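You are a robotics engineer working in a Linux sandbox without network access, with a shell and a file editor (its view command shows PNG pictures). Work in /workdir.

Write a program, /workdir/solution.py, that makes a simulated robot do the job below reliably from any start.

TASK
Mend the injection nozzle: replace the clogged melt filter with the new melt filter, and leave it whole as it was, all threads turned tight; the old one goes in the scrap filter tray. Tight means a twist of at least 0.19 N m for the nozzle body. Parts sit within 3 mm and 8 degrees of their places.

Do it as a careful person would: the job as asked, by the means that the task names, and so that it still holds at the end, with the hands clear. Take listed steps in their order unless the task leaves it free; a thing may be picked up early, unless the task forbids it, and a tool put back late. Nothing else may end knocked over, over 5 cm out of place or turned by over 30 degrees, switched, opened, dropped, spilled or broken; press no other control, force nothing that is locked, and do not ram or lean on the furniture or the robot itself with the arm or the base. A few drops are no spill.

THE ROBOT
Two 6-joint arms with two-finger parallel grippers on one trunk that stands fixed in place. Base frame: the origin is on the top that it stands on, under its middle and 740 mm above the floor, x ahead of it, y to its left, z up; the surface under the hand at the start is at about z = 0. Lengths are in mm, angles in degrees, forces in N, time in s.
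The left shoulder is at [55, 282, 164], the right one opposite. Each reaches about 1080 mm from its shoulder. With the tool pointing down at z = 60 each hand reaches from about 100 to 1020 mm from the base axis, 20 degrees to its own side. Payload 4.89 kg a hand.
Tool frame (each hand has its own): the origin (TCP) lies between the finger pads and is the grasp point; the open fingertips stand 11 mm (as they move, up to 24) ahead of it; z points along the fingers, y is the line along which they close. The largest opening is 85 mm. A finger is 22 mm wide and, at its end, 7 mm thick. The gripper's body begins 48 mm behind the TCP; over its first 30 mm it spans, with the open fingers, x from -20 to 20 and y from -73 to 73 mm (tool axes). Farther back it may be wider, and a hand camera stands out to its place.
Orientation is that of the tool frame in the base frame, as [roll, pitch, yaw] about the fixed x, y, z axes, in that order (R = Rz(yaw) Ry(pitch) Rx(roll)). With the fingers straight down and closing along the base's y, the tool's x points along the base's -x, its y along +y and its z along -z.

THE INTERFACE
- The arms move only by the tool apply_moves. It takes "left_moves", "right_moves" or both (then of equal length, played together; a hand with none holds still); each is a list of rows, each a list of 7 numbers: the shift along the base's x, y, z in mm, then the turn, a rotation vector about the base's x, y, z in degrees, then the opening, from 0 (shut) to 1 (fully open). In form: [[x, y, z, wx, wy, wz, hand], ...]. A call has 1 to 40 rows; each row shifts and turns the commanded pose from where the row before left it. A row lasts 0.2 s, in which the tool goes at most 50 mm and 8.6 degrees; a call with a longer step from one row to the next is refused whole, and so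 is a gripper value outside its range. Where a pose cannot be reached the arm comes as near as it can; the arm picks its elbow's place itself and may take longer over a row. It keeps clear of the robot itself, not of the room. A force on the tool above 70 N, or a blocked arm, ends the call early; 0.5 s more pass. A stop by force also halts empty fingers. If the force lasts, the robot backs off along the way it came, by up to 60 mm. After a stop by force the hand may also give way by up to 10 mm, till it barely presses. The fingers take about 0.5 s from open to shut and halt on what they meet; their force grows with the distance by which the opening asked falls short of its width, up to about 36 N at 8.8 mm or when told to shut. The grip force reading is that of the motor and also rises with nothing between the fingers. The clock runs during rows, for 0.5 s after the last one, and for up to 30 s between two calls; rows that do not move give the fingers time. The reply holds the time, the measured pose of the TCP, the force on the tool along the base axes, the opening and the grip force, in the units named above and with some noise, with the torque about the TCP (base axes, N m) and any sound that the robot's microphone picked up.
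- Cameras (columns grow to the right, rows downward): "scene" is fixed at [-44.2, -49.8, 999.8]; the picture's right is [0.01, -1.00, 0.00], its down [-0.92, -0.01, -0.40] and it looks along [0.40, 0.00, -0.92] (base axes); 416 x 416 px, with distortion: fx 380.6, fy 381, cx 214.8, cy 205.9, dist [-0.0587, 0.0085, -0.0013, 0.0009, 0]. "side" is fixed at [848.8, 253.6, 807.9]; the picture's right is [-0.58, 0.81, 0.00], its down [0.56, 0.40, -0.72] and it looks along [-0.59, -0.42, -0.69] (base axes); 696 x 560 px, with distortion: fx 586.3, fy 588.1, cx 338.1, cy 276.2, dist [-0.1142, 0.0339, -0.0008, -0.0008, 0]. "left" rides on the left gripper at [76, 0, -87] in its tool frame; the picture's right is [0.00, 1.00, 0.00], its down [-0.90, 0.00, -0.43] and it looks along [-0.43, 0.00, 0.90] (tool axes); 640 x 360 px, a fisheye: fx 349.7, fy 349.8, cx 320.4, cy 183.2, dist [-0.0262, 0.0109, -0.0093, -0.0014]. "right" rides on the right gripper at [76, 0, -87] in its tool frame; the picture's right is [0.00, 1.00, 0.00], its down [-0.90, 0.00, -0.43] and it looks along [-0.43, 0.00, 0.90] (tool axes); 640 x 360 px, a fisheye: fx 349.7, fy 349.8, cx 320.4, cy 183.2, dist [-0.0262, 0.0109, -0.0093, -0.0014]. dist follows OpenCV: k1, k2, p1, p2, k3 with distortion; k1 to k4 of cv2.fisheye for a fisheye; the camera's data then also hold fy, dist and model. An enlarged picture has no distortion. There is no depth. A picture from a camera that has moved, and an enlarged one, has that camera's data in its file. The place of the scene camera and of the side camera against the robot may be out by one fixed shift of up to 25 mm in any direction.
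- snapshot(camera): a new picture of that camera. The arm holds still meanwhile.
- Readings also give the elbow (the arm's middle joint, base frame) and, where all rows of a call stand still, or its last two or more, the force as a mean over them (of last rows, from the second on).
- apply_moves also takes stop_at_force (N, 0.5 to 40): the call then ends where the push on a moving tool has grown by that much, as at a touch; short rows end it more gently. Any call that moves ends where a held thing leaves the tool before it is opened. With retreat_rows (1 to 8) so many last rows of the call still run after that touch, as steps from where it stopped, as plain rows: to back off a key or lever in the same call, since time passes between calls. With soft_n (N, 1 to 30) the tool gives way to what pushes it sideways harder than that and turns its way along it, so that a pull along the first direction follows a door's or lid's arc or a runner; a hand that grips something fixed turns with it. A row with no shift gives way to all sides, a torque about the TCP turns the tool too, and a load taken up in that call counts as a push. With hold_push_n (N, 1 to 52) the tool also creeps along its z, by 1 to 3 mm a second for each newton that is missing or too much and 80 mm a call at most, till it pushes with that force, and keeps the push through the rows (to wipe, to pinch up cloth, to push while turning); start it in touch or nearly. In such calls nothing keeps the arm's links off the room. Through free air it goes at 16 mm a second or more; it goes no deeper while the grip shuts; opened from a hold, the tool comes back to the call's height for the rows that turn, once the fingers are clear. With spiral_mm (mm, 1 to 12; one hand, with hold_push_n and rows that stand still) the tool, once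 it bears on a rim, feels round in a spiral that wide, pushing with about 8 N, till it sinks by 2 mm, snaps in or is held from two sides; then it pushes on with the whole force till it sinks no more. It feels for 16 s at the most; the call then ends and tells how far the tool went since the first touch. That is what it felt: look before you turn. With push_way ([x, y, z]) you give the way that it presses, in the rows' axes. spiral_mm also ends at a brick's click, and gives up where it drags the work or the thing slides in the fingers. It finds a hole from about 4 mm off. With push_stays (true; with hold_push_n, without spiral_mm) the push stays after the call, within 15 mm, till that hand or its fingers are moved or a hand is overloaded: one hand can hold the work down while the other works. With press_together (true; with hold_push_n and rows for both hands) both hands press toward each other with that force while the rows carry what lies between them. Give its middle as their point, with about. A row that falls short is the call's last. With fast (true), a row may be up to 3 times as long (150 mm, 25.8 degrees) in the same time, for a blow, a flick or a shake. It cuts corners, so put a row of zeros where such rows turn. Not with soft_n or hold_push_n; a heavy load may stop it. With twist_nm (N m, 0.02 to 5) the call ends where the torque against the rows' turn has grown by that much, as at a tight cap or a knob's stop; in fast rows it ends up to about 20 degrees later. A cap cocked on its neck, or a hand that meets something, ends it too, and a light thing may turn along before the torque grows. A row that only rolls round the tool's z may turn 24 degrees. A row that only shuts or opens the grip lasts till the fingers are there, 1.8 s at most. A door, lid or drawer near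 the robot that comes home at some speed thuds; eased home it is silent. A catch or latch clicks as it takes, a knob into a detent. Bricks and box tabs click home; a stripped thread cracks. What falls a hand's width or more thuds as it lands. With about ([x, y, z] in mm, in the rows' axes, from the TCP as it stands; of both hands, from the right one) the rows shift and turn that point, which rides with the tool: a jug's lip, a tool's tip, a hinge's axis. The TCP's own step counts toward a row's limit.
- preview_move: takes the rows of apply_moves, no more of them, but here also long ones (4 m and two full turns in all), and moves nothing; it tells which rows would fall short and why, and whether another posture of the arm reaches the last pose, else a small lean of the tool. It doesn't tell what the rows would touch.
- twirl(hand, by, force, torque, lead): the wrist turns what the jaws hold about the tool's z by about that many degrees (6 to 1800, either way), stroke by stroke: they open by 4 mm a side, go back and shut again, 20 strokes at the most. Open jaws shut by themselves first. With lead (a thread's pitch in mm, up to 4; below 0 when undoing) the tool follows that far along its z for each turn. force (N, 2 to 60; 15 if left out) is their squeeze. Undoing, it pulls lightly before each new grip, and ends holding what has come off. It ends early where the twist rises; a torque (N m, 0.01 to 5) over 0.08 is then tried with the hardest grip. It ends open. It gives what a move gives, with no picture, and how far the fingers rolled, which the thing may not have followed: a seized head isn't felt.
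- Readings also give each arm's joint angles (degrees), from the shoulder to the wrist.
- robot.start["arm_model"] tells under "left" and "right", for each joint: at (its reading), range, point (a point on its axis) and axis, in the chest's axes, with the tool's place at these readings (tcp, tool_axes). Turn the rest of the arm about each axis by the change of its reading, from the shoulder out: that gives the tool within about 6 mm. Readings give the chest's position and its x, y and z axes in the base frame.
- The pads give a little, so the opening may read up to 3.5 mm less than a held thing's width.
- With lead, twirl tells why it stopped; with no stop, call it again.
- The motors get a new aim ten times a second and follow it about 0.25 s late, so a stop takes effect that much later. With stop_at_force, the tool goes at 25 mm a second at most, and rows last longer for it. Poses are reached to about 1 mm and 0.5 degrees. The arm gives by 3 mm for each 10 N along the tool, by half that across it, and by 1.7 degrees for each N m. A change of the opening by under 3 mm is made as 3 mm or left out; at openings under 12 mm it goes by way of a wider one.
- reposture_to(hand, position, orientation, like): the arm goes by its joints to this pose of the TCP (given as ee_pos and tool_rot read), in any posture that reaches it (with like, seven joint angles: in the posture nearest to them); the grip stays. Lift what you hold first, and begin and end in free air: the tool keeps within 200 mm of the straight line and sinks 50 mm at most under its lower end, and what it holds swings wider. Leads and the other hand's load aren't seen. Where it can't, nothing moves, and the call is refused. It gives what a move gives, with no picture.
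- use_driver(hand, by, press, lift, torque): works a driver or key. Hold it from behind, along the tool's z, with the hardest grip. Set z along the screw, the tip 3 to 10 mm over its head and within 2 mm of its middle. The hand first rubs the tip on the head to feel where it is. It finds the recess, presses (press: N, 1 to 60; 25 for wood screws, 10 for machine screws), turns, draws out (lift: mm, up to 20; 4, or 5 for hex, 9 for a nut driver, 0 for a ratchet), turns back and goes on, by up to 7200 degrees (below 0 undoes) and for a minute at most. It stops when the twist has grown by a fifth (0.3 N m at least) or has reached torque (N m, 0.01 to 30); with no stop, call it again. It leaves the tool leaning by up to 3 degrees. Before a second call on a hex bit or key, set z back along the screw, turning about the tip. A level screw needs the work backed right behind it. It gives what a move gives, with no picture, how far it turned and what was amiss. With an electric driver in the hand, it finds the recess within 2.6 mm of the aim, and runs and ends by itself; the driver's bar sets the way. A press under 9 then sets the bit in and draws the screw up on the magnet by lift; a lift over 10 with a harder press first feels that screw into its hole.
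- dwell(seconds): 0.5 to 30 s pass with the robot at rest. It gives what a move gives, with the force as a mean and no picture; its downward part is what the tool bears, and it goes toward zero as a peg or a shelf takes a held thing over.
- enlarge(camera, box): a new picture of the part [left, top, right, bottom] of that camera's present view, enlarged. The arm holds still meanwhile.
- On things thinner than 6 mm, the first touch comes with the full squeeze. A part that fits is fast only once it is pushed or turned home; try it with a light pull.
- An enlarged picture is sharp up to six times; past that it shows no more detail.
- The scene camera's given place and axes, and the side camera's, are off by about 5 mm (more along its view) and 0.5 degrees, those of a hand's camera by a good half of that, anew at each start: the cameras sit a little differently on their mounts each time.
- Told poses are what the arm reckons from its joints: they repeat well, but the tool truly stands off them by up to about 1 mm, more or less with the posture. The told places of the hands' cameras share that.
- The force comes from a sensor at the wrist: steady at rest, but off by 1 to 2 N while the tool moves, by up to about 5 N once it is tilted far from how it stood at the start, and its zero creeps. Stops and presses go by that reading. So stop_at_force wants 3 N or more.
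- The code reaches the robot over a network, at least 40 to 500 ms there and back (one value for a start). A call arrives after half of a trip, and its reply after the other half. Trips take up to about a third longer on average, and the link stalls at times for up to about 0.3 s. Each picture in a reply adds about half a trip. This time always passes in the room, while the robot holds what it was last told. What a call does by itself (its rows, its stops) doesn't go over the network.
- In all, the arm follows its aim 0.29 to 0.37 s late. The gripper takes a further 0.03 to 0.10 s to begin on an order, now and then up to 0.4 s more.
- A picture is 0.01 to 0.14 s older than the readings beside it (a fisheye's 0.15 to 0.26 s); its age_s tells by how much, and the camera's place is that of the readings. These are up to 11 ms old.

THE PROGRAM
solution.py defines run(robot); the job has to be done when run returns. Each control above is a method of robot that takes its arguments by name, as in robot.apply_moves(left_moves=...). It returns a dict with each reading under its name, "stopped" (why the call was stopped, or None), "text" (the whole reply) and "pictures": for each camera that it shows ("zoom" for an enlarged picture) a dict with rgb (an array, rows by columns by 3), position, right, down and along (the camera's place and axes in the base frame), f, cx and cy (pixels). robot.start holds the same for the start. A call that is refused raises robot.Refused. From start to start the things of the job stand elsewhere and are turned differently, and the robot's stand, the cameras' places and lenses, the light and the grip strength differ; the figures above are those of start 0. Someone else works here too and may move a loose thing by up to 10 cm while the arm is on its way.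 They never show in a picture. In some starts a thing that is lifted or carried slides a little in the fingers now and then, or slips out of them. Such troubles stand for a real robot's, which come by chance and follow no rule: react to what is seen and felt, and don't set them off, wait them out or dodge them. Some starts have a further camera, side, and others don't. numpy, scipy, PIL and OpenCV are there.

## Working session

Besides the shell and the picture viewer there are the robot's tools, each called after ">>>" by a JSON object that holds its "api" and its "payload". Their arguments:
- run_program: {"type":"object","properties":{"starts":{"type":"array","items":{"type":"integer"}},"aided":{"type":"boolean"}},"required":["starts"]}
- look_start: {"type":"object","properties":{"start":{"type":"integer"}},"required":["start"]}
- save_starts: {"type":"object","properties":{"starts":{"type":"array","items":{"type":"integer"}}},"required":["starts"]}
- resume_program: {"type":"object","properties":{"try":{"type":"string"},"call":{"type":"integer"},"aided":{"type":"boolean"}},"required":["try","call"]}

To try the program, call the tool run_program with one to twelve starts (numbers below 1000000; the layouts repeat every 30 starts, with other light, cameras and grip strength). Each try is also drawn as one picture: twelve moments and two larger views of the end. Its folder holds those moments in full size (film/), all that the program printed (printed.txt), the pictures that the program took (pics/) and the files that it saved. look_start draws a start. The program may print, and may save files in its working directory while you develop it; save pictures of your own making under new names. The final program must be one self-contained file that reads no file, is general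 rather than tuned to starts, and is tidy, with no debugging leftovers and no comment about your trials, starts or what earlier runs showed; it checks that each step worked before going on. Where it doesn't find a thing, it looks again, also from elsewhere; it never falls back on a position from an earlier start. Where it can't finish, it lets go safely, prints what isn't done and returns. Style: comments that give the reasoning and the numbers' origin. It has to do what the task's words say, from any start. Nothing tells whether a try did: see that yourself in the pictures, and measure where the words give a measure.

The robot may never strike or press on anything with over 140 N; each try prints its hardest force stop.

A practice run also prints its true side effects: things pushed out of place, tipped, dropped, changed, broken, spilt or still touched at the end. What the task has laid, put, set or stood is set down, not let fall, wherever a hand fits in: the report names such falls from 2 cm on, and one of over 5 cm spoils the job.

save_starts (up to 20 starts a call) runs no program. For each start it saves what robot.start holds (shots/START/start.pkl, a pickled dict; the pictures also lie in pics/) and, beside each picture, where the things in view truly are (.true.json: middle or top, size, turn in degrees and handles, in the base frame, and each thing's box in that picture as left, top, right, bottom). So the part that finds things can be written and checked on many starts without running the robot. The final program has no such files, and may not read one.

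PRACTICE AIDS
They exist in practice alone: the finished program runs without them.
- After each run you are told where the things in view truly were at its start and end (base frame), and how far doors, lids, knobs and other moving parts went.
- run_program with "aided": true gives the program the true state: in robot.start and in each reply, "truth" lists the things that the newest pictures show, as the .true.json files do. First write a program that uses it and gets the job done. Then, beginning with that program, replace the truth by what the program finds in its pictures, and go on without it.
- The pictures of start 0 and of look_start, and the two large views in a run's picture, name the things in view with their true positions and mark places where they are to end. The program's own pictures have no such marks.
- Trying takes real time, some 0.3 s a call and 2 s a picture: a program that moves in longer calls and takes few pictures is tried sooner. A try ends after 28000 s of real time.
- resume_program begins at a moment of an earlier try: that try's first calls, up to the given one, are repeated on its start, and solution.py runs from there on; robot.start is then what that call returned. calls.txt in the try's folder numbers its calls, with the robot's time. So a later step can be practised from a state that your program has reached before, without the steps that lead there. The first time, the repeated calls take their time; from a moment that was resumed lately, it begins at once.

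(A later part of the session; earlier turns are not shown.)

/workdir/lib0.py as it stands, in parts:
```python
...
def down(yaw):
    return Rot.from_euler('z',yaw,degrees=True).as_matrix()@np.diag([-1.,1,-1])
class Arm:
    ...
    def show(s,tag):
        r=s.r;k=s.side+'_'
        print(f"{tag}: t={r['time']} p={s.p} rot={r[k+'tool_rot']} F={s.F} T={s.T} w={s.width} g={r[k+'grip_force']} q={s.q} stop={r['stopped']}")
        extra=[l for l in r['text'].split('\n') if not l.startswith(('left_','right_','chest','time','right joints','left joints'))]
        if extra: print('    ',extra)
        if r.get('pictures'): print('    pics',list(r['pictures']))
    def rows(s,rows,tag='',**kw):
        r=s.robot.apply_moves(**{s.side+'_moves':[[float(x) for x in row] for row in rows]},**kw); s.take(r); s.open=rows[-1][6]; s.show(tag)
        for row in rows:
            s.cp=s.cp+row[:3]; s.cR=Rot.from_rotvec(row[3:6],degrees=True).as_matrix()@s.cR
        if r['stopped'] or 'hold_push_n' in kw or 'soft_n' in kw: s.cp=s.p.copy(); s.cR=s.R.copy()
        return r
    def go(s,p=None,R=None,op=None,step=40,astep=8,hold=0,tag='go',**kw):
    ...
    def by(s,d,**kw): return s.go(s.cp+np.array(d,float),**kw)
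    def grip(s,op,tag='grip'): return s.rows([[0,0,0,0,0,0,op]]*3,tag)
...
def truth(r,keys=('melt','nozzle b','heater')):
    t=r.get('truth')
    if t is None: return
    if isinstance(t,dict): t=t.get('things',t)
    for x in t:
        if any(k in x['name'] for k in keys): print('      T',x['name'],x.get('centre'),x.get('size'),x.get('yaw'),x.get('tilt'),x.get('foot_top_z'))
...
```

>>> {"api": "resume_program", "payload": {"try": "006_start0", "call": 80, "aided": true}}

```text
start 0: the program ran to its end; ended at 329 s after 26 calls; force stops 0; side effects: nz body is still touched; picture: runs/007_start0/film.png
truly, at the start (base frame, mm): new melt filter middle [313.0, 41.0, 23.0], turned -177.0 degrees; heater band middle [297.0, -40.0, 78.0], turned -90.0 degrees; nozzle body middle [300.0, -40.0, 85.0], turned -90.0 degrees; scrap top [205.0, 104.0, 4.0], turned -79.0 degrees; nozzle leaflet middle [468.0, -115.0, 133.0], turned -96.0 degrees; brass bush middle [576.0, 440.0, 15.0], turned 180.0 degrees; parts bin middle [650.0, 480.0, 60.0], turned -89.0 degrees; brass bush middle [574.0, 479.0, 15.0], turned 180.0 degrees; parts bin middle [650.0, -560.0, 60.0], turned -89.0 degrees; sealing ring middle [591.0, -532.0, 8.0], turned 180.0 degrees; brass bush middle [574.0, 520.0, 15.0], turned 180.0 degrees; brass bush middle [626.0, 522.0, 15.0], turned 180.0 degrees; sealing ring middle [589.0, -586.0, 8.0], turned 180.0 degrees; sealing ring middle [649.0, -588.0, 8.0], turned 180.0 degrees
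truly, at the end (base frame, mm): new melt filter middle [300.0, -40.0, 65.0], turned 94.0 degrees; heater band middle [227.0, -145.0, 16.0], turned -83.0 degrees; nozzle body middle [300.0, -40.0, 91.0], turned 161.0 degrees; clogged melt filter middle [204.0, 106.0, 27.0], turned -89.0 degrees; scrap top [205.0, 104.0, 4.0], turned -79.0 degrees; nozzle leaflet middle [468.0, -115.0, 133.0], turned -96.0 degrees; scrap filter tray middle [205.0, 104.0, 13.0], turned -79.0 degrees; filter block middle [290.0, -240.0, 9.0], turned -90.0 degrees; brass bush middle [576.0, 440.0, 15.0], turned 180.0 degrees; parts bin middle [650.0, 480.0, 60.0], turned -89.0 degrees; brass bush middle [574.0, 479.0, 15.0], turned 180.0 degrees; brass bush middle [574.0, 520.0, 15.0], turned 180.0 degrees; brass bush middle [626.0, 522.0, 15.0], turned 180.0 degrees
commanded pose now lies on the row's line, as far along as the tool got"]
      T new melt filter [299.0, -40.0, 65.0] [18.0, 18.0, 46.0] 94.0 1 [42.0, 89.0]
      T heater band [227.0, -145.0, 16.0] [43.0, 48.0, 32.0] -83.0 0 [0.0, 32.0]
      T nozzle body [297.0, -39.0, 103.0] [41.0, 47.0, 90.0] 95.0 1 [57.0, 148.0]
      T clogged melt filter [204.0, 106.0, 27.0] [18.0, 18.0, 46.0] -89.0 0 [4.0, 50.0]
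zoom side [350, 305, 423, 377] 7.75 times; it has an f, cx and cy of its own
      T new melt filter [299.0, -40.0, 65.0] [18.0, 18.0, 46.0] 94.0 1 [42.0, 89.0]
      T heater band [227.0, -145.0, 16.0] [43.0, 48.0, 32.0] -83.0 0 [0.0, 32.0]
      T nozzle body [297.0, -39.0, 103.0] [41.0, 47.0, 90.0] 95.0 1 [57.0, 148.0]
      T clogged melt filter [204.0, 106.0, 27.0] [18.0, 18.0, 46.0] -89.0 0 [4.0, 50.0]
roll: t=319.9 p=[298.8 -40.  109.5] rot=[-179.7, 0.3, -119.8] F=[ 0.2 -0.3 -3.5] T=[ 0.   -0.05  0.  ] w=34.8 g=35.5 q=[40.6, 2.1, 0.0, 125.3, 127.8, 90.2, -19.6] stop=None
      T new melt filter [299.0, -40.0, 65.0] [18.0, 18.0, 46.0] 94.0 2 [42.0, 89.0]
      T heater band [227.0, -145.0, 16.0] [43.0, 48.0, 32.0] -83.0 0 [0.0, 32.0]
      T nozzle body [299.0, -39.0, 101.0] [41.0, 47.0, 90.0] -5.0 1 [55.0, 146.0]
      T clogged melt filter [204.0, 106.0, 27.0] [18.0, 18.0, 46.0] -89.0 0 [4.0, 50.0]
roll: t=324.0 p=[298.9 -39.2 100.5] rot=[-179.8, 0.0, 140.1] F=[ 3.2  3.5 -2.5] T=[0.02 0.   0.06] w=34.8 g=35.9 q=[40.6, 3.3, 0.0, 125.5, 128.6, 90.1, 80.5] stop=None
      T new melt filter [300.0, -40.0, 65.0] [18.0, 18.0, 46.0] 94.0 0 [42.0, 88.0]
      T heater band [227.0, -145.0, 16.0] [43.0, 48.0, 32.0] -83.0 0 [0.0, 32.0]
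      T nozzle body [300.0, -40.0, 91.0] [41.0, 47.0, 90.0] -104.0 0 [46.0, 136.0]
      T clogged melt filter [204.0, 106.0, 27.0] [18.0, 18.0, 46.0] -89.0 0 [4.0, 50.0]
roll: t=328.1 p=[301.1 -39.5  99.8] rot=[-179.8, -0.4, 44.7] F=[ 6.   6.1 -3.2] T=[ 0.03 -0.38  0.06] w=34.8 g=35.8 q=[40.3, 3.3, 0.0, 125.8, 129.4, 89.8, 175.6] stop=None
     ['right hand out of reach, approached as far as the arm can: row 13 (row 13: joint 6 at its end (1 is at the shoulder); short by 0.0 mm and 4.0 degrees)']
      T new melt filter [300.0, -40.0, 65.0] [18.0, 18.0, 46.0] 94.0 0 [42.0, 88.0]
      T heater band [227.0, -145.0, 16.0] [43.0, 48.0, 32.0] -83.0 0 [0.0, 32.0]
      T nozzle body [300.0, -40.0, 91.0] [41.0, 47.0, 90.0] 161.0 0 [46.0, 136.0]
      T clogged melt filter [204.0, 106.0, 27.0] [18.0, 18.0, 46.0] -89.0 0 [4.0, 50.0]
```

```bash
cd /workdir; grep -v "T heat\|T clog" runs/007_start0/printed.txt | cut -c1-260 | head -70; tail -3 runs/007_start0/calls.txt
```

```text
go: t=284.3 p=[299.6 -40.3  84. ] rot=[179.7, 0.0, 179.8] F=[-0.6 -0.1  0.1] T=[ 0.   -0.12  0.01] w=18.0 g=35.7 q=[40.2, 4.8, 0.0, 127.1, 132.0, 89.8, 40.5] stop=stopped in row 13 (right hand): the force on the tool changed by as much as was asked; the comman
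     ["stopped in row 13 (right hand): the force on the tool changed by as much as was asked; the commanded pose now lies on the row's line, as far along as the tool got"]
go: t=286.1 p=[299.6 -40.3  84. ] rot=[179.7, 0.0, 179.8] F=[-0.3  0.2  0.3] T=[-0.04 -0.08  0.01] w=18.0 g=36.2 q=[40.2, 4.8, 0.0, 127.1, 132.0, 89.8, 40.5] stop=stopped in row 4 (right hand): the force on the tool changed by as much as was asked; the command
     ["stopped in row 4 (right hand): the force on the tool changed by as much as was asked; the commanded pose now lies on the row's line, as far along as the tool got"]
      T new melt filter [300.0, -40.0, 65.0] [18.0, 18.0, 46.0] 94.0 0 [42.0, 88.0]
      T nozzle body [189.0, -58.0, 45.0] [41.0, 47.0, 90.0] -65.0 0 [0.0, 90.0]
grip: t=288.4 p=[299.6 -40.3  84. ] rot=[179.7, 0.0, 179.8] F=[-0.8  0.  -0.2] T=[-0.02 -0.12  0.01] w=22.8 g=0.0 q=[40.2, 4.8, 0.0, 127.1, 132.0, 89.8, 40.5] stop=None
grip: t=290.1 p=[299.6 -40.3  84. ] rot=[179.7, 0.0, 179.8] F=[-0.4 -0.2 -0.3] T=[ 0.02 -0.06  0.01] w=33.6 g=0.0 q=[40.2, 4.8, 0.0, 127.1, 132.0, 89.8, 40.5] stop=None
      T new melt filter [300.0, -40.0, 65.0] [18.0, 18.0, 46.0] 94.0 0 [42.0, 88.0]
      T nozzle body [189.0, -58.0, 45.0] [41.0, 47.0, 90.0] -65.0 0 [0.0, 90.0]
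go: t=292.0 p=[299.1 -40.4 154.4] rot=[179.7, 0.0, 179.8] F=[-0.1 -0.4  0. ] T=[ 0.05 -0.03  0.  ] w=59.6 g=0.0 q=[40.3, -2.0, 0.0, 121.4, 119.7, 89.8, 40.5] stop=None
go: t=294.0 p=[188.4 -58.5 150.4] rot=[-179.8, 0.0, -179.9] F=[ 0.1 -0.5 -0.5] T=[0.06 0.03 0.01] w=59.6 g=0.0 q=[50.1, -11.3, 0.0, 130.0, 118.6, 90.1, 50.0] stop=None
      T new melt filter [300.0, -40.0, 65.0] [18.0, 18.0, 46.0] 94.0 0 [42.0, 88.0]
      T nozzle body [189.0, -58.0, 45.0] [41.0, 47.0, 90.0] -65.0 0 [0.0, 90.0]
zoom right [235, 77, 408, 250] 3.50 times; it has an f, cx and cy of its own
      T new melt filter [300.0, -40.0, 65.0] [18.0, 18.0, 46.0] 94.0 0 [42.0, 88.0]
      T nozzle body [189.0, -58.0, 45.0] [41.0, 47.0, 90.0] -65.0 0 [0.0, 90.0]
go: t=297.2 p=[188.  -58.3  53.9] rot=[-179.8, 0.1, -179.8] F=[-0.5 -0.2 -0.3] T=[ 0.01 -0.06  0.01] w=59.6 g=0.1 q=[50.2, 0.0, 0.0, 138.4, 138.3, 90.2, 49.9] stop=None
grip: t=298.9 p=[188.  -58.3  53.9] rot=[-179.8, 0.1, -179.8] F=[-0.5 -0.4 -0.2] T=[ 0.03 -0.07  0.01] w=38.8 g=0.0 q=[50.2, 0.0, 0.0, 138.4, 138.3, 90.2, 49.9] stop=None
grip: t=300.7 p=[188.  -58.3  53.9] rot=[-179.9, 0.1, -179.8] F=[-0.3 -0.5 -0.2] T=[ 0.1  -0.02 -0.02] w=34.8 g=35.2 q=[50.1, -0.1, 0.0, 138.5, 138.4, 90.1, 49.9] stop=None
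go: t=302.6 p=[188.1 -58.1 153.3] rot=[-179.8, 0.1, -179.8] F=[-0.5  0.  -6.2] T=[-0.01 -0.07 -0.01] w=34.8 g=36.1 q=[50.2, -11.6, 0.0, 129.7, 118.0, 90.2, 50.0] stop=None
      T new melt filter [300.0, -40.0, 65.0] [18.0, 18.0, 46.0] 94.0 0 [42.0, 88.0]
      T nozzle body [189.0, -58.0, 145.0] [41.0, 47.0, 90.0] -65.0 0 [100.0, 190.0]
go: t=308.7 p=[298.2 -39.8 155.4] rot=[-180.0, 0.1, -20.0] F=[-1.  -0.7 -5.7] T=[ 0.07 -0.15 -0.01] w=34.8 g=35.7 q=[40.5, -1.9, 0.0, 121.1, 119.2, 89.9, -119.5] stop=None
go: t=312.7 p=[298.3 -39.8 125.3] rot=[-180.0, 0.1, -20.0] F=[-0.9 -0.2 -5.7] T=[ 0.01 -0.12  0.01] w=34.8 g=35.9 q=[40.5, 0.6, 0.0, 123.8, 124.4, 89.9, -119.5] stop=None
go: t=315.3 p=[298.2 -39.7 111.5] rot=[-180.0, 0.1, -20.0] F=[-0.8 -0.2 -3.4] T=[ 0.03 -0.1   0.01] w=34.8 g=35.9 q=[40.5, 2.0, 0.0, 124.9, 126.9, 89.9, -119.5] stop=stopped in row 9 (right hand): the force on the tool changed by as much as was asked; the comm
     ["stopped in row 9 (right hand): the force on the tool changed by as much as was asked; the commanded pose now lies on the row's line, as far along as the tool got"]
      T new melt filter [299.0, -40.0, 65.0] [18.0, 18.0, 46.0] 94.0 1 [42.0, 89.0]
      T nozzle body [297.0, -39.0, 103.0] [41.0, 47.0, 90.0] 95.0 1 [57.0, 148.0]
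zoom side [350, 305, 423, 377] 7.75 times; it has an f, cx and cy of its own
      T new melt filter [299.0, -40.0, 65.0] [18.0, 18.0, 46.0] 94.0 1 [42.0, 89.0]
      T nozzle body [297.0, -39.0, 103.0] [41.0, 47.0, 90.0] 95.0 1 [57.0, 148.0]
roll: t=319.9 p=[298.8 -40.  109.5] rot=[-179.7, 0.3, -119.8] F=[ 0.2 -0.3 -3.5] T=[ 0.   -0.05  0.  ] w=34.8 g=35.5 q=[40.6, 2.1, 0.0, 125.3, 127.8, 90.2, -19.6] stop=None
      T new melt filter [299.0, -40.0, 65.0] [18.0, 18.0, 46.0] 94.0 2 [42.0, 89.0]
      T nozzle body [299.0, -39.0, 101.0] [41.0, 47.0, 90.0] -5.0 1 [55.0, 146.0]
roll: t=324.0 p=[298.9 -39.2 100.5] rot=[-179.8, 0.0, 140.1] F=[ 3.2  3.5 -2.5] T=[0.02 0.   0.06] w=34.8 g=35.9 q=[40.6, 3.3, 0.0, 125.5, 128.6, 90.1, 80.5] stop=None
      T new melt filter [300.0, -40.0, 65.0] [18.0, 18.0, 46.0] 94.0 0 [42.0, 88.0]
      T nozzle body [300.0, -40.0, 91.0] [41.0, 47.0, 90.0] -104.0 0 [46.0, 136.0]
roll: t=328.1 p=[301.1 -39.5  99.8] rot=[-179.8, -0.4, 44.7] F=[ 6.   6.1 -3.2] T=[ 0.03 -0.38  0.06] w=34.8 g=35.8 q=[40.3, 3.3, 0.0, 125.8, 129.4, 89.8, 175.6] stop=None
     ['right hand out of reach, approached as far as the arm can: row 13 (row 13: joint 6 at its end (1 is at the shoulder); short by 0.0 mm and 4.0 degrees)']
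      T new melt filter [300.0, -40.0, 65.0] [18.0, 18.0, 46.0] 94.0 0 [42.0, 88.0]
      T nozzle body [300.0, -40.0, 91.0] [41.0, 47.0, 90.0] 161.0 0 [46.0, 136.0]
104 324.3 s snapshot
105 328.1 s apply_moves
106 328.4 s snapshot
```

```bash
cd /workdir; 
python3 - <<'E'
s=open('lib0.py').read()
s=s.replace("""('left_','right_','chest','time','right joints','left joints')""","""('left_','right_','chest','time','right joints','left joints','stopped in')""").replace("stop={r['stopped']}","stop={str(r['stopped'])[:90]}")
s+='''
def roll(A,deg,lead=0,step=8,tag='roll',op=None,hold=0,**kw):
    n=int(math.ceil(abs(deg)/step)); op=A.open if op is None else op
    return A.rows([[0,0,lead*deg/360/n,0,0,deg/n,op]]*n+[[0,0,0,0,0,0,op]]*hold,tag,**kw)
'''
open('lib0.py','w').write(s)
E
cat > e5.py <<'E'
import pickle
def run(robot):
    A=Arm(robot,'right'); side=pickle.load(open('/workdir/shots/0/start.pkl','rb'))['pictures']['side']
    A.grip(0.55)
    roll(A,320,step=24)
    A.go([299.8,-40,98],hold=2)
    for k in range(6):
        A.grip(0.44);A.grip(0)
        r=roll(A,-160,lead=2,twist_nm=0.15,hold=2)
        if not r['stopped']: r=roll(A,-150,lead=2,twist_nm=0.15,hold=2)
        truth(robot.snapshot(camera='right'),('nozzle b',))
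        if r['stopped']: break
        A.grip(0.55)
        roll(A,310,step=24)
    for k in range(12):
        roll(A,-2,step=1,hold=3)
        truth(robot.snapshot(camera='right'),('nozzle b',))
E
cat lib0.py e5.py > solution.py
```

```text
(no output)
```

>>> {"api": "resume_program", "payload": {"try": "007_start0", "call": 105, "aided": true}}

```text
start 0: the program ran to its end; ended at 436 s after 52 calls; force stops 0; side effects: nz body is still touched; picture: runs/008_start0/film.png
truly, at the start (base frame, mm): new melt filter middle [313.0, 41.0, 23.0], turned -177.0 degrees; heater band middle [297.0, -40.0, 78.0], turned -90.0 degrees; nozzle body middle [300.0, -40.0, 85.0], turned -90.0 degrees; scrap top [205.0, 104.0, 4.0], turned -79.0 degrees; nozzle leaflet middle [468.0, -115.0, 133.0], turned -96.0 degrees; brass bush middle [576.0, 440.0, 15.0], turned 180.0 degrees; parts bin middle [650.0, 480.0, 60.0], turned -89.0 degrees; brass bush middle [574.0, 479.0, 15.0], turned 180.0 degrees; parts bin middle [650.0, -560.0, 60.0], turned -89.0 degrees; sealing ring middle [591.0, -532.0, 8.0], turned 180.0 degrees; brass bush middle [574.0, 520.0, 15.0], turned 180.0 degrees; brass bush middle [626.0, 522.0, 15.0], turned 180.0 degrees; sealing ring middle [589.0, -586.0, 8.0], turned 180.0 degrees; sealing ring middle [649.0, -588.0, 8.0], turned 180.0 degrees
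truly, at the end (base frame, mm): new melt filter middle [300.0, -40.0, 65.0], turned 94.0 degrees; heater band middle [227.0, -145.0, 16.0], turned -83.0 degrees; nozzle body middle [300.0, -40.0, 85.0], turned -79.0 degrees; clogged melt filter middle [204.0, 106.0, 27.0], turned -89.0 degrees; scrap top [205.0, 104.0, 4.0], turned -79.0 degrees; nozzle leaflet middle [468.0, -115.0, 133.0], turned -96.0 degrees; scrap filter tray middle [205.0, 104.0, 13.0], turned -79.0 degrees; filter block middle [290.0, -240.0, 9.0], turned -90.0 degrees; brass bush middle [576.0, 440.0, 15.0], turned 180.0 degrees; parts bin middle [650.0, 480.0, 60.0], turned -89.0 degrees; brass bush middle [574.0, 479.0, 15.0], turned 180.0 degrees; brass bush middle [574.0, 520.0, 15.0], turned 180.0 degrees; brass bush middle [626.0, 522.0, 15.0], turned 180.0 degrees
.2, -15.8] F=[-0.3 -0.2 -0.6] T=[ 0.03 -0.07  0.32] w=34.4 g=36.0 q=[40.5, 3.5, 0.0, 126.2, 129.7, 89.8, -123.7] stop=None
      T nozzle body [300.0, -40.0, 85.0] [41.0, 47.0, 90.0] -72.0 0 [40.0, 130.0]
roll: t=415.8 p=[297.4 -39.4  95.7] rot=[-179.8, 0.2, -17.6] F=[-0.3  0.2 -0.6] T=[ 0.   -0.07  0.35] w=34.4 g=35.4 q=[40.5, 3.5, 0.0, 126.2, 129.7, 89.8, -121.8] stop=None
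      T nozzle body [300.0, -40.0, 85.0] [41.0, 47.0, 90.0] -74.0 0 [40.0, 130.0]
roll: t=418.3 p=[297.4 -39.3  95.7] rot=[-179.8, 0.2, -20.0] F=[-0.5 -0.2 -0.4] T=[ 0.02 -0.12  0.36] w=34.4 g=35.3 q=[40.5, 3.5, 0.0, 126.2, 129.8, 89.8, -119.5] stop=None
      T nozzle body [300.0, -40.0, 85.0] [41.0, 47.0, 90.0] -76.0 0 [40.0, 130.0]
roll: t=420.7 p=[297.5 -39.2  95.7] rot=[-179.8, 0.2, -21.9] F=[-0.4 -0.2 -0.6] T=[-0.01 -0.1   0.35] w=34.4 g=35.7 q=[40.6, 3.5, 0.0, 126.2, 129.8, 89.8, -117.6] stop=None
      T nozzle body [300.0, -40.0, 85.0] [41.0, 47.0, 90.0] -78.0 0 [40.0, 130.0]
roll: t=423.2 p=[297.7 -39.1  95.5] rot=[-179.8, 0.2, -23.6] F=[ 0.3  3.6 -0.4] T=[-0.02  0.    0.36] w=34.4 g=35.8 q=[40.5, 3.5, 0.0, 126.2, 129.8, 89.7, -115.9] stop=None
      T nozzle body [300.0, -40.0, 85.0] [41.0, 47.0, 90.0] -79.0 0 [40.0, 130.0]
roll: t=425.6 p=[297.8 -39.1  95.5] rot=[-179.7, 0.3, -25.4] F=[-0.2  3.1 -0.5] T=[ 0.03 -0.1   0.54] w=34.4 g=36.1 q=[40.4, 3.5, 0.0, 126.3, 130.0, 89.6, -114.1] stop=None
      T nozzle body [300.0, -40.0, 85.0] [41.0, 47.0, 90.0] -79.0 0 [40.0, 130.0]
roll: t=428.1 p=[297.5 -38.9  95.4] rot=[-179.6, 0.3, -27.5] F=[ 0.4  3.6 -0.6] T=[-0.06 -0.01  0.55] w=34.8 g=35.4 q=[40.5, 3.5, 0.0, 126.4, 130.1, 89.6, -112.0] stop=None
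      T nozzle body [300.0, -40.0, 85.0] [41.0, 47.0, 90.0] -79.0 0 [40.0, 130.0]
roll: t=430.5 p=[297.7 -38.9  95.4] rot=[-179.6, 0.2, -29.4] F=[ 0.7  3.1 -0.8] T=[-0.04 -0.02  0.45] w=34.8 g=35.4 q=[40.5, 3.5, 0.0, 126.3, 130.1, 89.7, -110.1] stop=None
      T nozzle body [300.0, -40.0, 85.0] [41.0, 47.0, 90.0] -79.0 0 [40.0, 130.0]
roll: t=433.1 p=[297.5 -38.7  95.4] rot=[-179.6, 0.2, -31.6] F=[ 1.9  4.  -0.8] T=[-0.02 -0.03  0.41] w=34.8 g=35.7 q=[40.6, 3.5, 0.0, 126.4, 130.2, 89.7, -107.9] stop=None
      T nozzle body [300.0, -40.0, 85.0] [41.0, 47.0, 90.0] -79.0 0 [40.0, 130.0]
roll: t=435.6 p=[297.9 -38.8  95.4] rot=[-179.5, 0.2, -33.7] F=[ 0.9  2.9 -0.9] T=[-0.05  0.04  0.33] w=34.8 g=35.4 q=[40.5, 3.5, 0.0, 126.4, 130.2, 89.7, -105.8] stop=None
      T nozzle body [300.0, -40.0, 85.0] [41.0, 47.0, 90.0] -79.0 0 [40.0, 130.0]
```

```bash
cd /workdir; cat runs/008_start0/printed.txt | cut -c1-260 | head -70; tail -3 runs/008_start0/calls.txt
```

```text
grip: t=330.7 p=[300.9 -39.2  99.7] rot=[-179.8, -0.4, 44.6] F=[-1.  -0.2  0.2] T=[ 0.02 -0.13  0.01] w=46.4 g=0.0 q=[40.3, 3.3, 0.0, 125.8, 129.4, 89.8, 175.7] stop=None
roll: t=334.5 p=[298.4 -40.   97.4] rot=[180.0, 0.2, 4.4] F=[-0.7 -0.2 -1. ] T=[ 0.01 -0.08  0.  ] w=46.4 g=0.1 q=[40.4, 3.4, 0.0, 125.9, 129.1, 89.9, -144.0] stop=None
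go: t=336.1 p=[297.6 -41.   96.5] rot=[180.0, 0.2, 4.3] F=[-1.   0.  -0.4] T=[-0.01 -0.14 -0.01] w=46.4 g=0.0 q=[40.4, 3.3, 0.0, 126.2, 129.4, 89.9, -143.9] stop=None
grip: t=337.9 p=[297.6 -41.   96.4] rot=[180.0, 0.2, 4.3] F=[-0.5 -0.1 -0.5] T=[ 0.   -0.07  0.  ] w=37.6 g=0.0 q=[40.4, 3.4, 0.0, 126.2, 129.4, 89.9, -143.9] stop=None
grip: t=339.6 p=[297.3 -40.3  96.6] rot=[-179.8, 0.2, 4.3] F=[-0.8  2.3 -0.5] T=[ 0.13 -0.06  0.01] w=34.8 g=36.0 q=[40.4, 3.4, 0.0, 126.2, 129.5, 89.7, -143.9] stop=None
roll: t=346.2 p=[302.1 -39.3  95.7] rot=[-179.8, 1.0, -155.6] F=[14.9  7.6 -0.5] T=[ 0.13 -0.36  0.05] w=34.8 g=35.7 q=[40.6, 3.7, 0.0, 126.3, 130.8, 90.5, 16.1] stop=None
roll: t=351.4 p=[298.7 -41.8  95. ] rot=[179.9, 0.1, 54.2] F=[ 5.3 -1.6 -0.4] T=[-0.04 -0.25  0.03] w=34.8 g=35.2 q=[40.4, 3.5, 0.0, 126.3, 129.7, 90.1, 166.2] stop=None
      T nozzle body [300.0, -40.0, 89.0] [41.0, 47.0, 90.0] -148.0 0 [44.0, 134.0]
grip: t=354.1 p=[298.7 -41.8  94.9] rot=[179.9, 0.1, 54.1] F=[-0.3  0.  -0.3] T=[-0.01 -0.04  0.  ] w=46.8 g=0.1 q=[40.4, 3.5, 0.0, 126.3, 129.7, 90.1, 166.2] stop=None
roll: t=357.7 p=[297.1 -40.7  96. ] rot=[-179.8, 0.3, 4.6] F=[-0.5 -0.2 -1.3] T=[ 0.02 -0.07 -0.01] w=46.8 g=0.0 q=[40.4, 3.4, 0.0, 126.2, 129.5, 89.7, -144.2] stop=None
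grip: t=359.2 p=[297.1 -40.7  96. ] rot=[-179.8, 0.3, 4.5] F=[-0.4 -0.5 -1.3] T=[ 0.07 -0.04  0.  ] w=37.6 g=0.0 q=[40.4, 3.4, 0.0, 126.2, 129.5, 89.7, -144.1] stop=None
grip: t=361.0 p=[297.  -40.4  96.1] rot=[-179.8, 0.3, 4.5] F=[-0.5  1.2 -1. ] T=[ 0.09 -0.03  0.01] w=34.8 g=35.9 q=[40.4, 3.4, 0.0, 126.2, 129.5, 89.6, -144.1] stop=None
roll: t=368.8 p=[301.  -39.9  95.4] rot=[-179.7, 0.9, -155.6] F=[11.7  4.7 -0.8] T=[ 0.04 -0.31  0.05] w=34.4 g=36.2 q=[40.7, 3.6, 0.0, 126.4, 130.8, 90.6, 16.3] stop=None
roll: t=374.0 p=[299.4 -40.9  94.7] rot=[179.9, 0.0, 54.6] F=[ 6.4  2.4 -1.2] T=[-0.02 -0.29  0.03] w=34.4 g=35.9 q=[40.4, 3.6, 0.0, 126.3, 130.0, 90.1, 165.8] stop=None
      T nozzle body [300.0, -40.0, 87.0] [41.0, 47.0, 90.0] -92.0 0 [42.0, 132.0]
grip: t=376.7 p=[299.5 -40.9  94.6] rot=[179.9, 0.0, 54.5] F=[-0.4  0.3 -0.5] T=[-0.07 -0.06  0.01] w=47.2 g=0.1 q=[40.4, 3.7, 0.0, 126.3, 130.0, 90.1, 165.9] stop=None
roll: t=380.3 p=[297.4 -40.9  96.4] rot=[-180.0, 0.3, 4.8] F=[-0.6 -0.5 -0.6] T=[ 0.05 -0.09  0.  ] w=47.2 g=0.0 q=[40.4, 3.4, 0.0, 126.1, 129.3, 89.8, -144.4] stop=None
grip: t=382.1 p=[297.4 -40.9  96.4] rot=[180.0, 0.3, 4.7] F=[-0.4 -0.6 -0.4] T=[ 0.06 -0.07  0.  ] w=37.2 g=0.0 q=[40.4, 3.4, 0.0, 126.1, 129.4, 89.8, -144.2] stop=None
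grip: t=383.8 p=[297.4 -40.5  96.5] rot=[-179.9, 0.2, 4.7] F=[-0.7  1.8 -0.4] T=[ 0.1  -0.06  0.01] w=34.8 g=35.8 q=[40.4, 3.4, 0.0, 126.1, 129.4, 89.8, -144.2] stop=None
roll: t=389.2 p=[301.1 -39.4  95.9] rot=[-179.8, 0.7, -155.2] F=[12.2  4.5 -0.8] T=[ 0.15 -0.36  0.06] w=34.4 g=35.9 q=[40.5, 3.7, 0.0, 126.3, 130.6, 90.4, 15.7] stop=None
roll: t=394.4 p=[299.4 -41.2  94.9] rot=[179.9, -0.1, 54.7] F=[ 6.1  1.4 -0.5] T=[ 0.01 -0.26  0.05] w=34.4 g=35.6 q=[40.4, 3.6, 0.0, 126.4, 130.1, 90.1, 165.7] stop=None
      T nozzle body [300.0, -40.0, 85.0] [41.0, 47.0, 90.0] -46.0 0 [40.0, 130.0]
grip: t=397.1 p=[299.4 -41.2  94.9] rot=[179.9, -0.1, 54.6] F=[-0.3  0.  -0.2] T=[-0.01 -0.05  0.01] w=47.2 g=0.0 q=[40.4, 3.6, 0.0, 126.4, 130.1, 90.1, 165.7] stop=None
roll: t=400.7 p=[297.1 -41.   95.7] rot=[-180.0, 0.2, 5.1] F=[-0.5  0.4 -0.7] T=[-0.07 -0.06  0.02] w=47.2 g=0.0 q=[40.5, 3.4, 0.0, 126.3, 129.5, 89.9, -144.7] stop=None
grip: t=402.5 p=[297.1 -41.   95.6] rot=[-180.0, 0.2, 5.0] F=[-0.2  0.3 -0.3] T=[-0.06 -0.02  0.02] w=37.2 g=0.1 q=[40.5, 3.4, 0.0, 126.3, 129.5, 89.9, -144.6] stop=None
grip: t=404.2 p=[297.4 -40.5  95.8] rot=[-179.9, 0.2, 5.0] F=[-0.3  2.4 -0.4] T=[ 0.1  -0.02  0.  ] w=34.8 g=35.3 q=[40.5, 3.4, 0.0, 126.3, 129.6, 89.8, -144.6] stop=None
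roll: t=405.8 p=[297.4 -39.7  95.7] rot=[-179.8, 0.2, -10.9] F=[ 1.   0.1 -0.3] T=[-0.02 -0.02 -0.27] w=34.4 g=35.7 q=[40.5, 3.5, 0.0, 126.2, 129.7, 89.8, -128.6] stop=stopped in row 4 (right hand): the torque grew by the amount asked; the commanded pose is 
      T nozzle body [300.0, -40.0, 85.0] [41.0, 47.0, 90.0] -67.0 0 [40.0, 130.0]
roll: t=408.3 p=[297.4 -39.6  95.7] rot=[-179.8, 0.2, -11.7] F=[-0.2 -0.7  0. ] T=[ 0.1  -0.07  0.27] w=34.4 g=36.0 q=[40.5, 3.5, 0.0, 126.2, 129.7, 89.8, -127.8] stop=None
      T nozzle body [300.0, -40.0, 85.0] [41.0, 47.0, 90.0] -68.0 0 [40.0, 130.0]
roll: t=410.7 p=[297.4 -39.6  95.7] rot=[-179.8, 0.2, -13.8] F=[-0.3 -0.3 -0.8] T=[ 0.06 -0.1   0.28] w=34.4 g=35.7 q=[40.5, 3.5, 0.0, 126.2, 129.7, 89.8, -125.7] stop=None
      T nozzle body [300.0, -40.0, 85.0] [41.0, 47.0, 90.0] -70.0 0 [40.0, 130.0]
roll: t=413.4 p=[297.4 -39.5  95.7] rot=[-179.8, 0.2, -15.8] F=[-0.3 -0.2 -0.6] T=[ 0.03 -0.07  0.32] w=34.4 g=36.0 q=[40.5, 3.5, 0.0, 126.2, 129.7, 89.8, -123.7] stop=None
      T nozzle body [300.0, -40.0, 85.0] [41.0, 47.0, 90.0] -72.0 0 [40.0, 130.0]
roll: t=415.8 p=[297.4 -39.4  95.7] rot=[-179.8, 0.2, -17.6] F=[-0.3  0.2 -0.6] T=[ 0.   -0.07  0.35] w=34.4 g=35.4 q=[40.5, 3.5, 0.0, 126.2, 129.7, 89.8, -121.8] stop=None
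      T nozzle body [300.0, -40.0, 85.0] [41.0, 47.0, 90.0] -74.0 0 [40.0, 130.0]
roll: t=418.3 p=[297.4 -39.3  95.7] rot=[-179.8, 0.2, -20.0] F=[-0.5 -0.2 -0.4] T=[ 0.02 -0.12  0.36] w=34.4 g=35.3 q=[40.5, 3.5, 0.0, 126.2, 129.8, 89.8, -119.5] stop=None
      T nozzle body [300.0, -40.0, 85.0] [41.0, 47.0, 90.0] -76.0 0 [40.0, 130.0]
roll: t=420.7 p=[297.5 -39.2  95.7] rot=[-179.8, 0.2, -21.9] F=[-0.4 -0.2 -0.6] T=[-0.01 -0.1   0.35] w=34.4 g=35.7 q=[40.6, 3.5, 0.0, 126.2, 129.8, 89.8, -117.6] stop=None
      T nozzle body [300.0, -40.0, 85.0] [41.0, 47.0, 90.0] -78.0 0 [40.0, 130.0]
roll: t=423.2 p=[297.7 -39.1  95.5] rot=[-179.8, 0.2, -23.6] F=[ 0.3  3.6 -0.4] T=[-0.02  0.    0.36] w=34.4 g=35.8 q=[40.5, 3.5, 0.0, 126.2, 129.8, 89.7, -115.9] stop=None
      T nozzle body [300.0, -40.0, 85.0] [41.0, 47.0, 90.0] -79.0 0 [40.0, 130.0]
roll: t=425.6 p=[297.8 -39.1  95.5] rot=[-179.7, 0.3, -25.4] F=[-0.2  3.1 -0.5] T=[ 0.03 -0.1   0.54] w=34.4 g=36.1 q=[40.4, 3.5, 0.0, 126.3, 130.0, 89.6, -114.1] stop=None
      T nozzle body [300.0, -40.0, 85.0] [41.0, 47.0, 90.0] -79.0 0 [40.0, 130.0]
roll: t=428.1 p=[297.5 -38.9  95.4] rot=[-179.6, 0.3, -27.5] F=[ 0.4  3.6 -0.6] T=[-0.06 -0.01  0.55] w=34.8 g=35.4 q=[40.5, 3.5, 0.0, 126.4, 130.1, 89.6, -112.0] stop=None
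      T nozzle body [300.0, -40.0, 85.0] [41.0, 47.0, 90.0] -79.0 0 [40.0, 130.0]
roll: t=430.5 p=[297.7 -38.9  95.4] rot=[-179.6, 0.2, -29.4] F=[ 0.7  3.1 -0.8] T=[-0.04 -0.02  0.45] w=34.8 g=35.4 q=[40.5, 3.5, 0.0, 126.3, 130.1, 89.7, -110.1] stop=None
      T nozzle body [300.0, -40.0, 85.0] [41.0, 47.0, 90.0] -79.0 0 [40.0, 130.0]
roll: t=433.1 p=[297.5 -38.7  95.4] rot=[-179.6, 0.2, -31.6] F=[ 1.9  4.  -0.8] T=[-0.02 -0.03  0.41] w=34.8 g=35.7 q=[40.6, 3.5, 0.0, 126.4, 130.2, 89.7, -107.9] stop=None
      T nozzle body [300.0, -40.0, 85.0] [41.0, 47.0, 90.0] -79.0 0 [40.0, 130.0]
roll: t=435.6 p=[297.9 -38.8  95.4] rot=[-179.5, 0.2, -33.7] F=[ 0.9  2.9 -0.9] T=[-0.05  0.04  0.33] w=34.8 g=35.4 q=[40.5, 3.5, 0.0, 126.4, 130.2, 89.7, -105.8] stop=None
      T nozzle body [300.0, -40.0, 85.0] [41.0, 47.0, 90.0] -79.0 0 [40.0, 130.0]
155 433.4 s snapshot
156 435.6 s apply_moves
157 435.9 s snapshot
```

```bash
cd /workdir; sed -n 92,101p runs/007_start0/calls.txt
cat > e6.py <<'E'
import pickle
def settle(A,p,R,tol=0.3,n=4):
    for i in range(n):
        e=np.array(p)-A.p; w=Rot.from_matrix(R@A.R.T).as_rotvec(degrees=True)
        if np.linalg.norm(e)<tol and np.linalg.norm(w)<0.2: break
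        A.rows([[*e,*w,A.open]]+[[0,0,0,0,0,0,A.open]]*2,'settle')
    A.cp=np.array(p,float); A.cR=R
def run(robot):
    A=Arm(robot,'right'); A.open=0
    T=lambda: truth(robot.snapshot(camera='right'),('nozzle b',))
    # body yaw 95 at tool yaw(down) 160 ; want body -90 => down(-25)
    A.go(R=down(70));A.go([300.2,-40.3,150],down(-25),hold=3)
    settle(A,[300.2,-40.3,150],down(-25)); T()
    A.by([0,0,-30],step=10,hold=2)
    settle(A,[300.2,-40.3,120],down(-25)); T()
    A.by([0,0,-30],step=2,stop_at_force=4); T()
    A.by([0,0,-3],step=1,stop_at_force=5); T()
    roll(A,-60,lead=2,hold=2); T()
    for k in range(6):
        A.grip(0.5); T()
        roll(A,A.q[6]+160,step=24,hold=2)
        A.grip(0); T()
        r=roll(A,-312,lead=2,step=12,twist_nm=0.25,soft_n=3,hold=2); T()
        if r['stopped']: break
    for k in range(6):
        roll(A,-3,step=1,hold=3); T()
E
cat lib0.py e6.py > solution.py
```

```text
92 298.9 s apply_moves
93 300.7 s apply_moves
94 302.6 s apply_moves
95 303.0 s snapshot
96 308.7 s apply_moves
97 312.7 s apply_moves
98 315.3 s apply_moves
99 315.6 s snapshot
100 316.1 s enlarge
101 319.9 s apply_moves
```

>>> {"api": "resume_program", "payload": {"try": "007_start0", "call": 96, "aided": true}}

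```text
start 0: the program ran to its end; ended at 416 s after 59 calls; force stops 0; side effects: nz body is still touched; picture: runs/009_start0/film.png
truly, at the start (base frame, mm): new melt filter middle [313.0, 41.0, 23.0], turned -177.0 degrees; heater band middle [297.0, -40.0, 78.0], turned -90.0 degrees; nozzle body middle [300.0, -40.0, 85.0], turned -90.0 degrees; scrap top [205.0, 104.0, 4.0], turned -79.0 degrees; nozzle leaflet middle [468.0, -115.0, 133.0], turned -96.0 degrees; brass bush middle [576.0, 440.0, 15.0], turned 180.0 degrees; parts bin middle [650.0, 480.0, 60.0], turned -89.0 degrees; brass bush middle [574.0, 479.0, 15.0], turned 180.0 degrees; parts bin middle [650.0, -560.0, 60.0], turned -89.0 degrees; sealing ring middle [591.0, -532.0, 8.0], turned 180.0 degrees; brass bush middle [574.0, 520.0, 15.0], turned 180.0 degrees; brass bush middle [626.0, 522.0, 15.0], turned 180.0 degrees; sealing ring middle [589.0, -586.0, 8.0], turned 180.0 degrees; sealing ring middle [649.0, -588.0, 8.0], turned 180.0 degrees
truly, at the end (base frame, mm): new melt filter middle [300.0, -40.0, 65.0], turned 94.0 degrees; heater band middle [227.0, -145.0, 16.0], turned -83.0 degrees; nozzle body middle [300.0, -40.0, 85.0], turned -150.0 degrees; clogged melt filter middle [204.0, 106.0, 27.0], turned -89.0 degrees; scrap top [205.0, 104.0, 4.0], turned -79.0 degrees; nozzle leaflet middle [468.0, -115.0, 133.0], turned -96.0 degrees; scrap filter tray middle [205.0, 104.0, 13.0], turned -79.0 degrees; filter block middle [290.0, -240.0, 9.0], turned -90.0 degrees; brass bush middle [576.0, 440.0, 15.0], turned 180.0 degrees; parts bin middle [650.0, 480.0, 60.0], turned -89.0 degrees; brass bush middle [574.0, 479.0, 15.0], turned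 180.0 degrees; brass bush middle [574.0, 520.0, 15.0], turned 180.0 degrees; brass bush middle [626.0, 522.0, 15.0], turned 180.0 degrees
 -0.1, 68.2] F=[-0.4 -0.5 -0.2] T=[ 0.03 -0.05  0.01] w=42.4 g=0.1 q=[40.4, 2.8, 0.0, 125.5, 128.5, 90.0, 152.2] stop=None
      T nozzle body [300.0, -40.0, 86.0] [41.0, 47.0, 90.0] -6.0 0 [41.0, 131.0]
roll: t=393.4 p=[299.8 -40.1 103.1] rot=[179.9, -0.1, 20.5] F=[ 0.  -0.4 -0.5] T=[ 0.04 -0.01  0.02] w=42.4 g=0.1 q=[40.4, 2.9, 0.0, 125.5, 128.5, 90.1, -160.1] stop=None
grip: t=395.1 p=[299.9 -40.2 103.2] rot=[179.9, -0.1, 20.5] F=[ 0.  -0.3 -0.3] T=[ 0.   -0.02  0.03] w=34.8 g=35.6 q=[40.4, 2.9, 0.0, 125.5, 128.5, 90.1, -160.1] stop=None
      T nozzle body [300.0, -40.0, 86.0] [41.0, 47.0, 90.0] -6.0 0 [41.0, 131.0]
roll: t=399.1 p=[300.1 -40.  102.2] rot=[179.9, -0.1, -116.0] F=[-0.8 -0.6 -0.7] T=[ 0.08 -0.11 -0.32] w=34.4 g=36.1 q=[40.4, 3.0, 0.0, 125.4, 128.4, 90.0, -23.6] stop=stopped in row 14 (right hand): the torque grew by the amount asked; the commanded pose is
      T nozzle body [300.0, -40.0, 85.0] [41.0, 47.0, 90.0] -150.0 0 [40.0, 130.0]
roll: t=401.7 p=[300.2 -39.9 102.2] rot=[180.0, -0.1, -117.4] F=[-0.2 -0.7 -0.2] T=[ 0.07 -0.13  0.53] w=34.4 g=35.4 q=[40.4, 3.1, 0.0, 125.4, 128.4, 90.0, -22.2] stop=None
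      T nozzle body [300.0, -40.0, 85.0] [41.0, 47.0, 90.0] -150.0 0 [40.0, 130.0]
roll: t=404.4 p=[300.2 -39.9 102.1] rot=[180.0, 0.0, -120.2] F=[ 0.2 -0.6 -0.7] T=[ 0.07 -0.08  0.51] w=34.8 g=35.3 q=[40.4, 3.1, 0.0, 125.4, 128.5, 90.0, -19.4] stop=None
      T nozzle body [300.0, -40.0, 85.0] [41.0, 47.0, 90.0] -150.0 0 [40.0, 130.0]
roll: t=407.1 p=[300.3 -39.8 102.1] rot=[180.0, 0.0, -123.4] F=[ 0.1 -0.4 -0.5] T=[ 0.02 -0.04  0.41] w=34.8 g=35.6 q=[40.4, 3.1, 0.0, 125.4, 128.5, 90.0, -16.2] stop=None
      T nozzle body [300.0, -40.0, 85.0] [41.0, 47.0, 90.0] -150.0 0 [40.0, 130.0]
roll: t=409.9 p=[300.3 -39.8 102.1] rot=[180.0, 0.0, -126.5] F=[-0.4 -0.5 -0.1] T=[ 0.03 -0.1   0.36] w=34.8 g=36.0 q=[40.4, 3.1, 0.0, 125.4, 128.5, 90.0, -13.1] stop=None
      T nozzle body [300.0, -40.0, 85.0] [41.0, 47.0, 90.0] -150.0 0 [40.0, 130.0]
roll: t=412.5 p=[300.4 -39.7 102.1] rot=[-180.0, 0.0, -129.9] F=[-0.4 -0.6 -0.3] T=[ 0.04 -0.1   0.28] w=34.8 g=35.6 q=[40.4, 3.1, 0.0, 125.4, 128.5, 90.0, -9.7] stop=None
      T nozzle body [300.0, -40.0, 85.0] [41.0, 47.0, 90.0] -150.0 0 [40.0, 130.0]
roll: t=415.2 p=[300.4 -39.7 102.1] rot=[180.0, 0.0, -132.9] F=[-0.6 -0.5 -0.5] T=[ 0.03 -0.12  0.19] w=34.8 g=36.1 q=[40.4, 3.1, 0.0, 125.4, 128.5, 90.0, -6.7] stop=None
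      T nozzle body [300.0, -40.0, 85.0] [41.0, 47.0, 90.0] -150.0 0 [40.0, 130.0]
```

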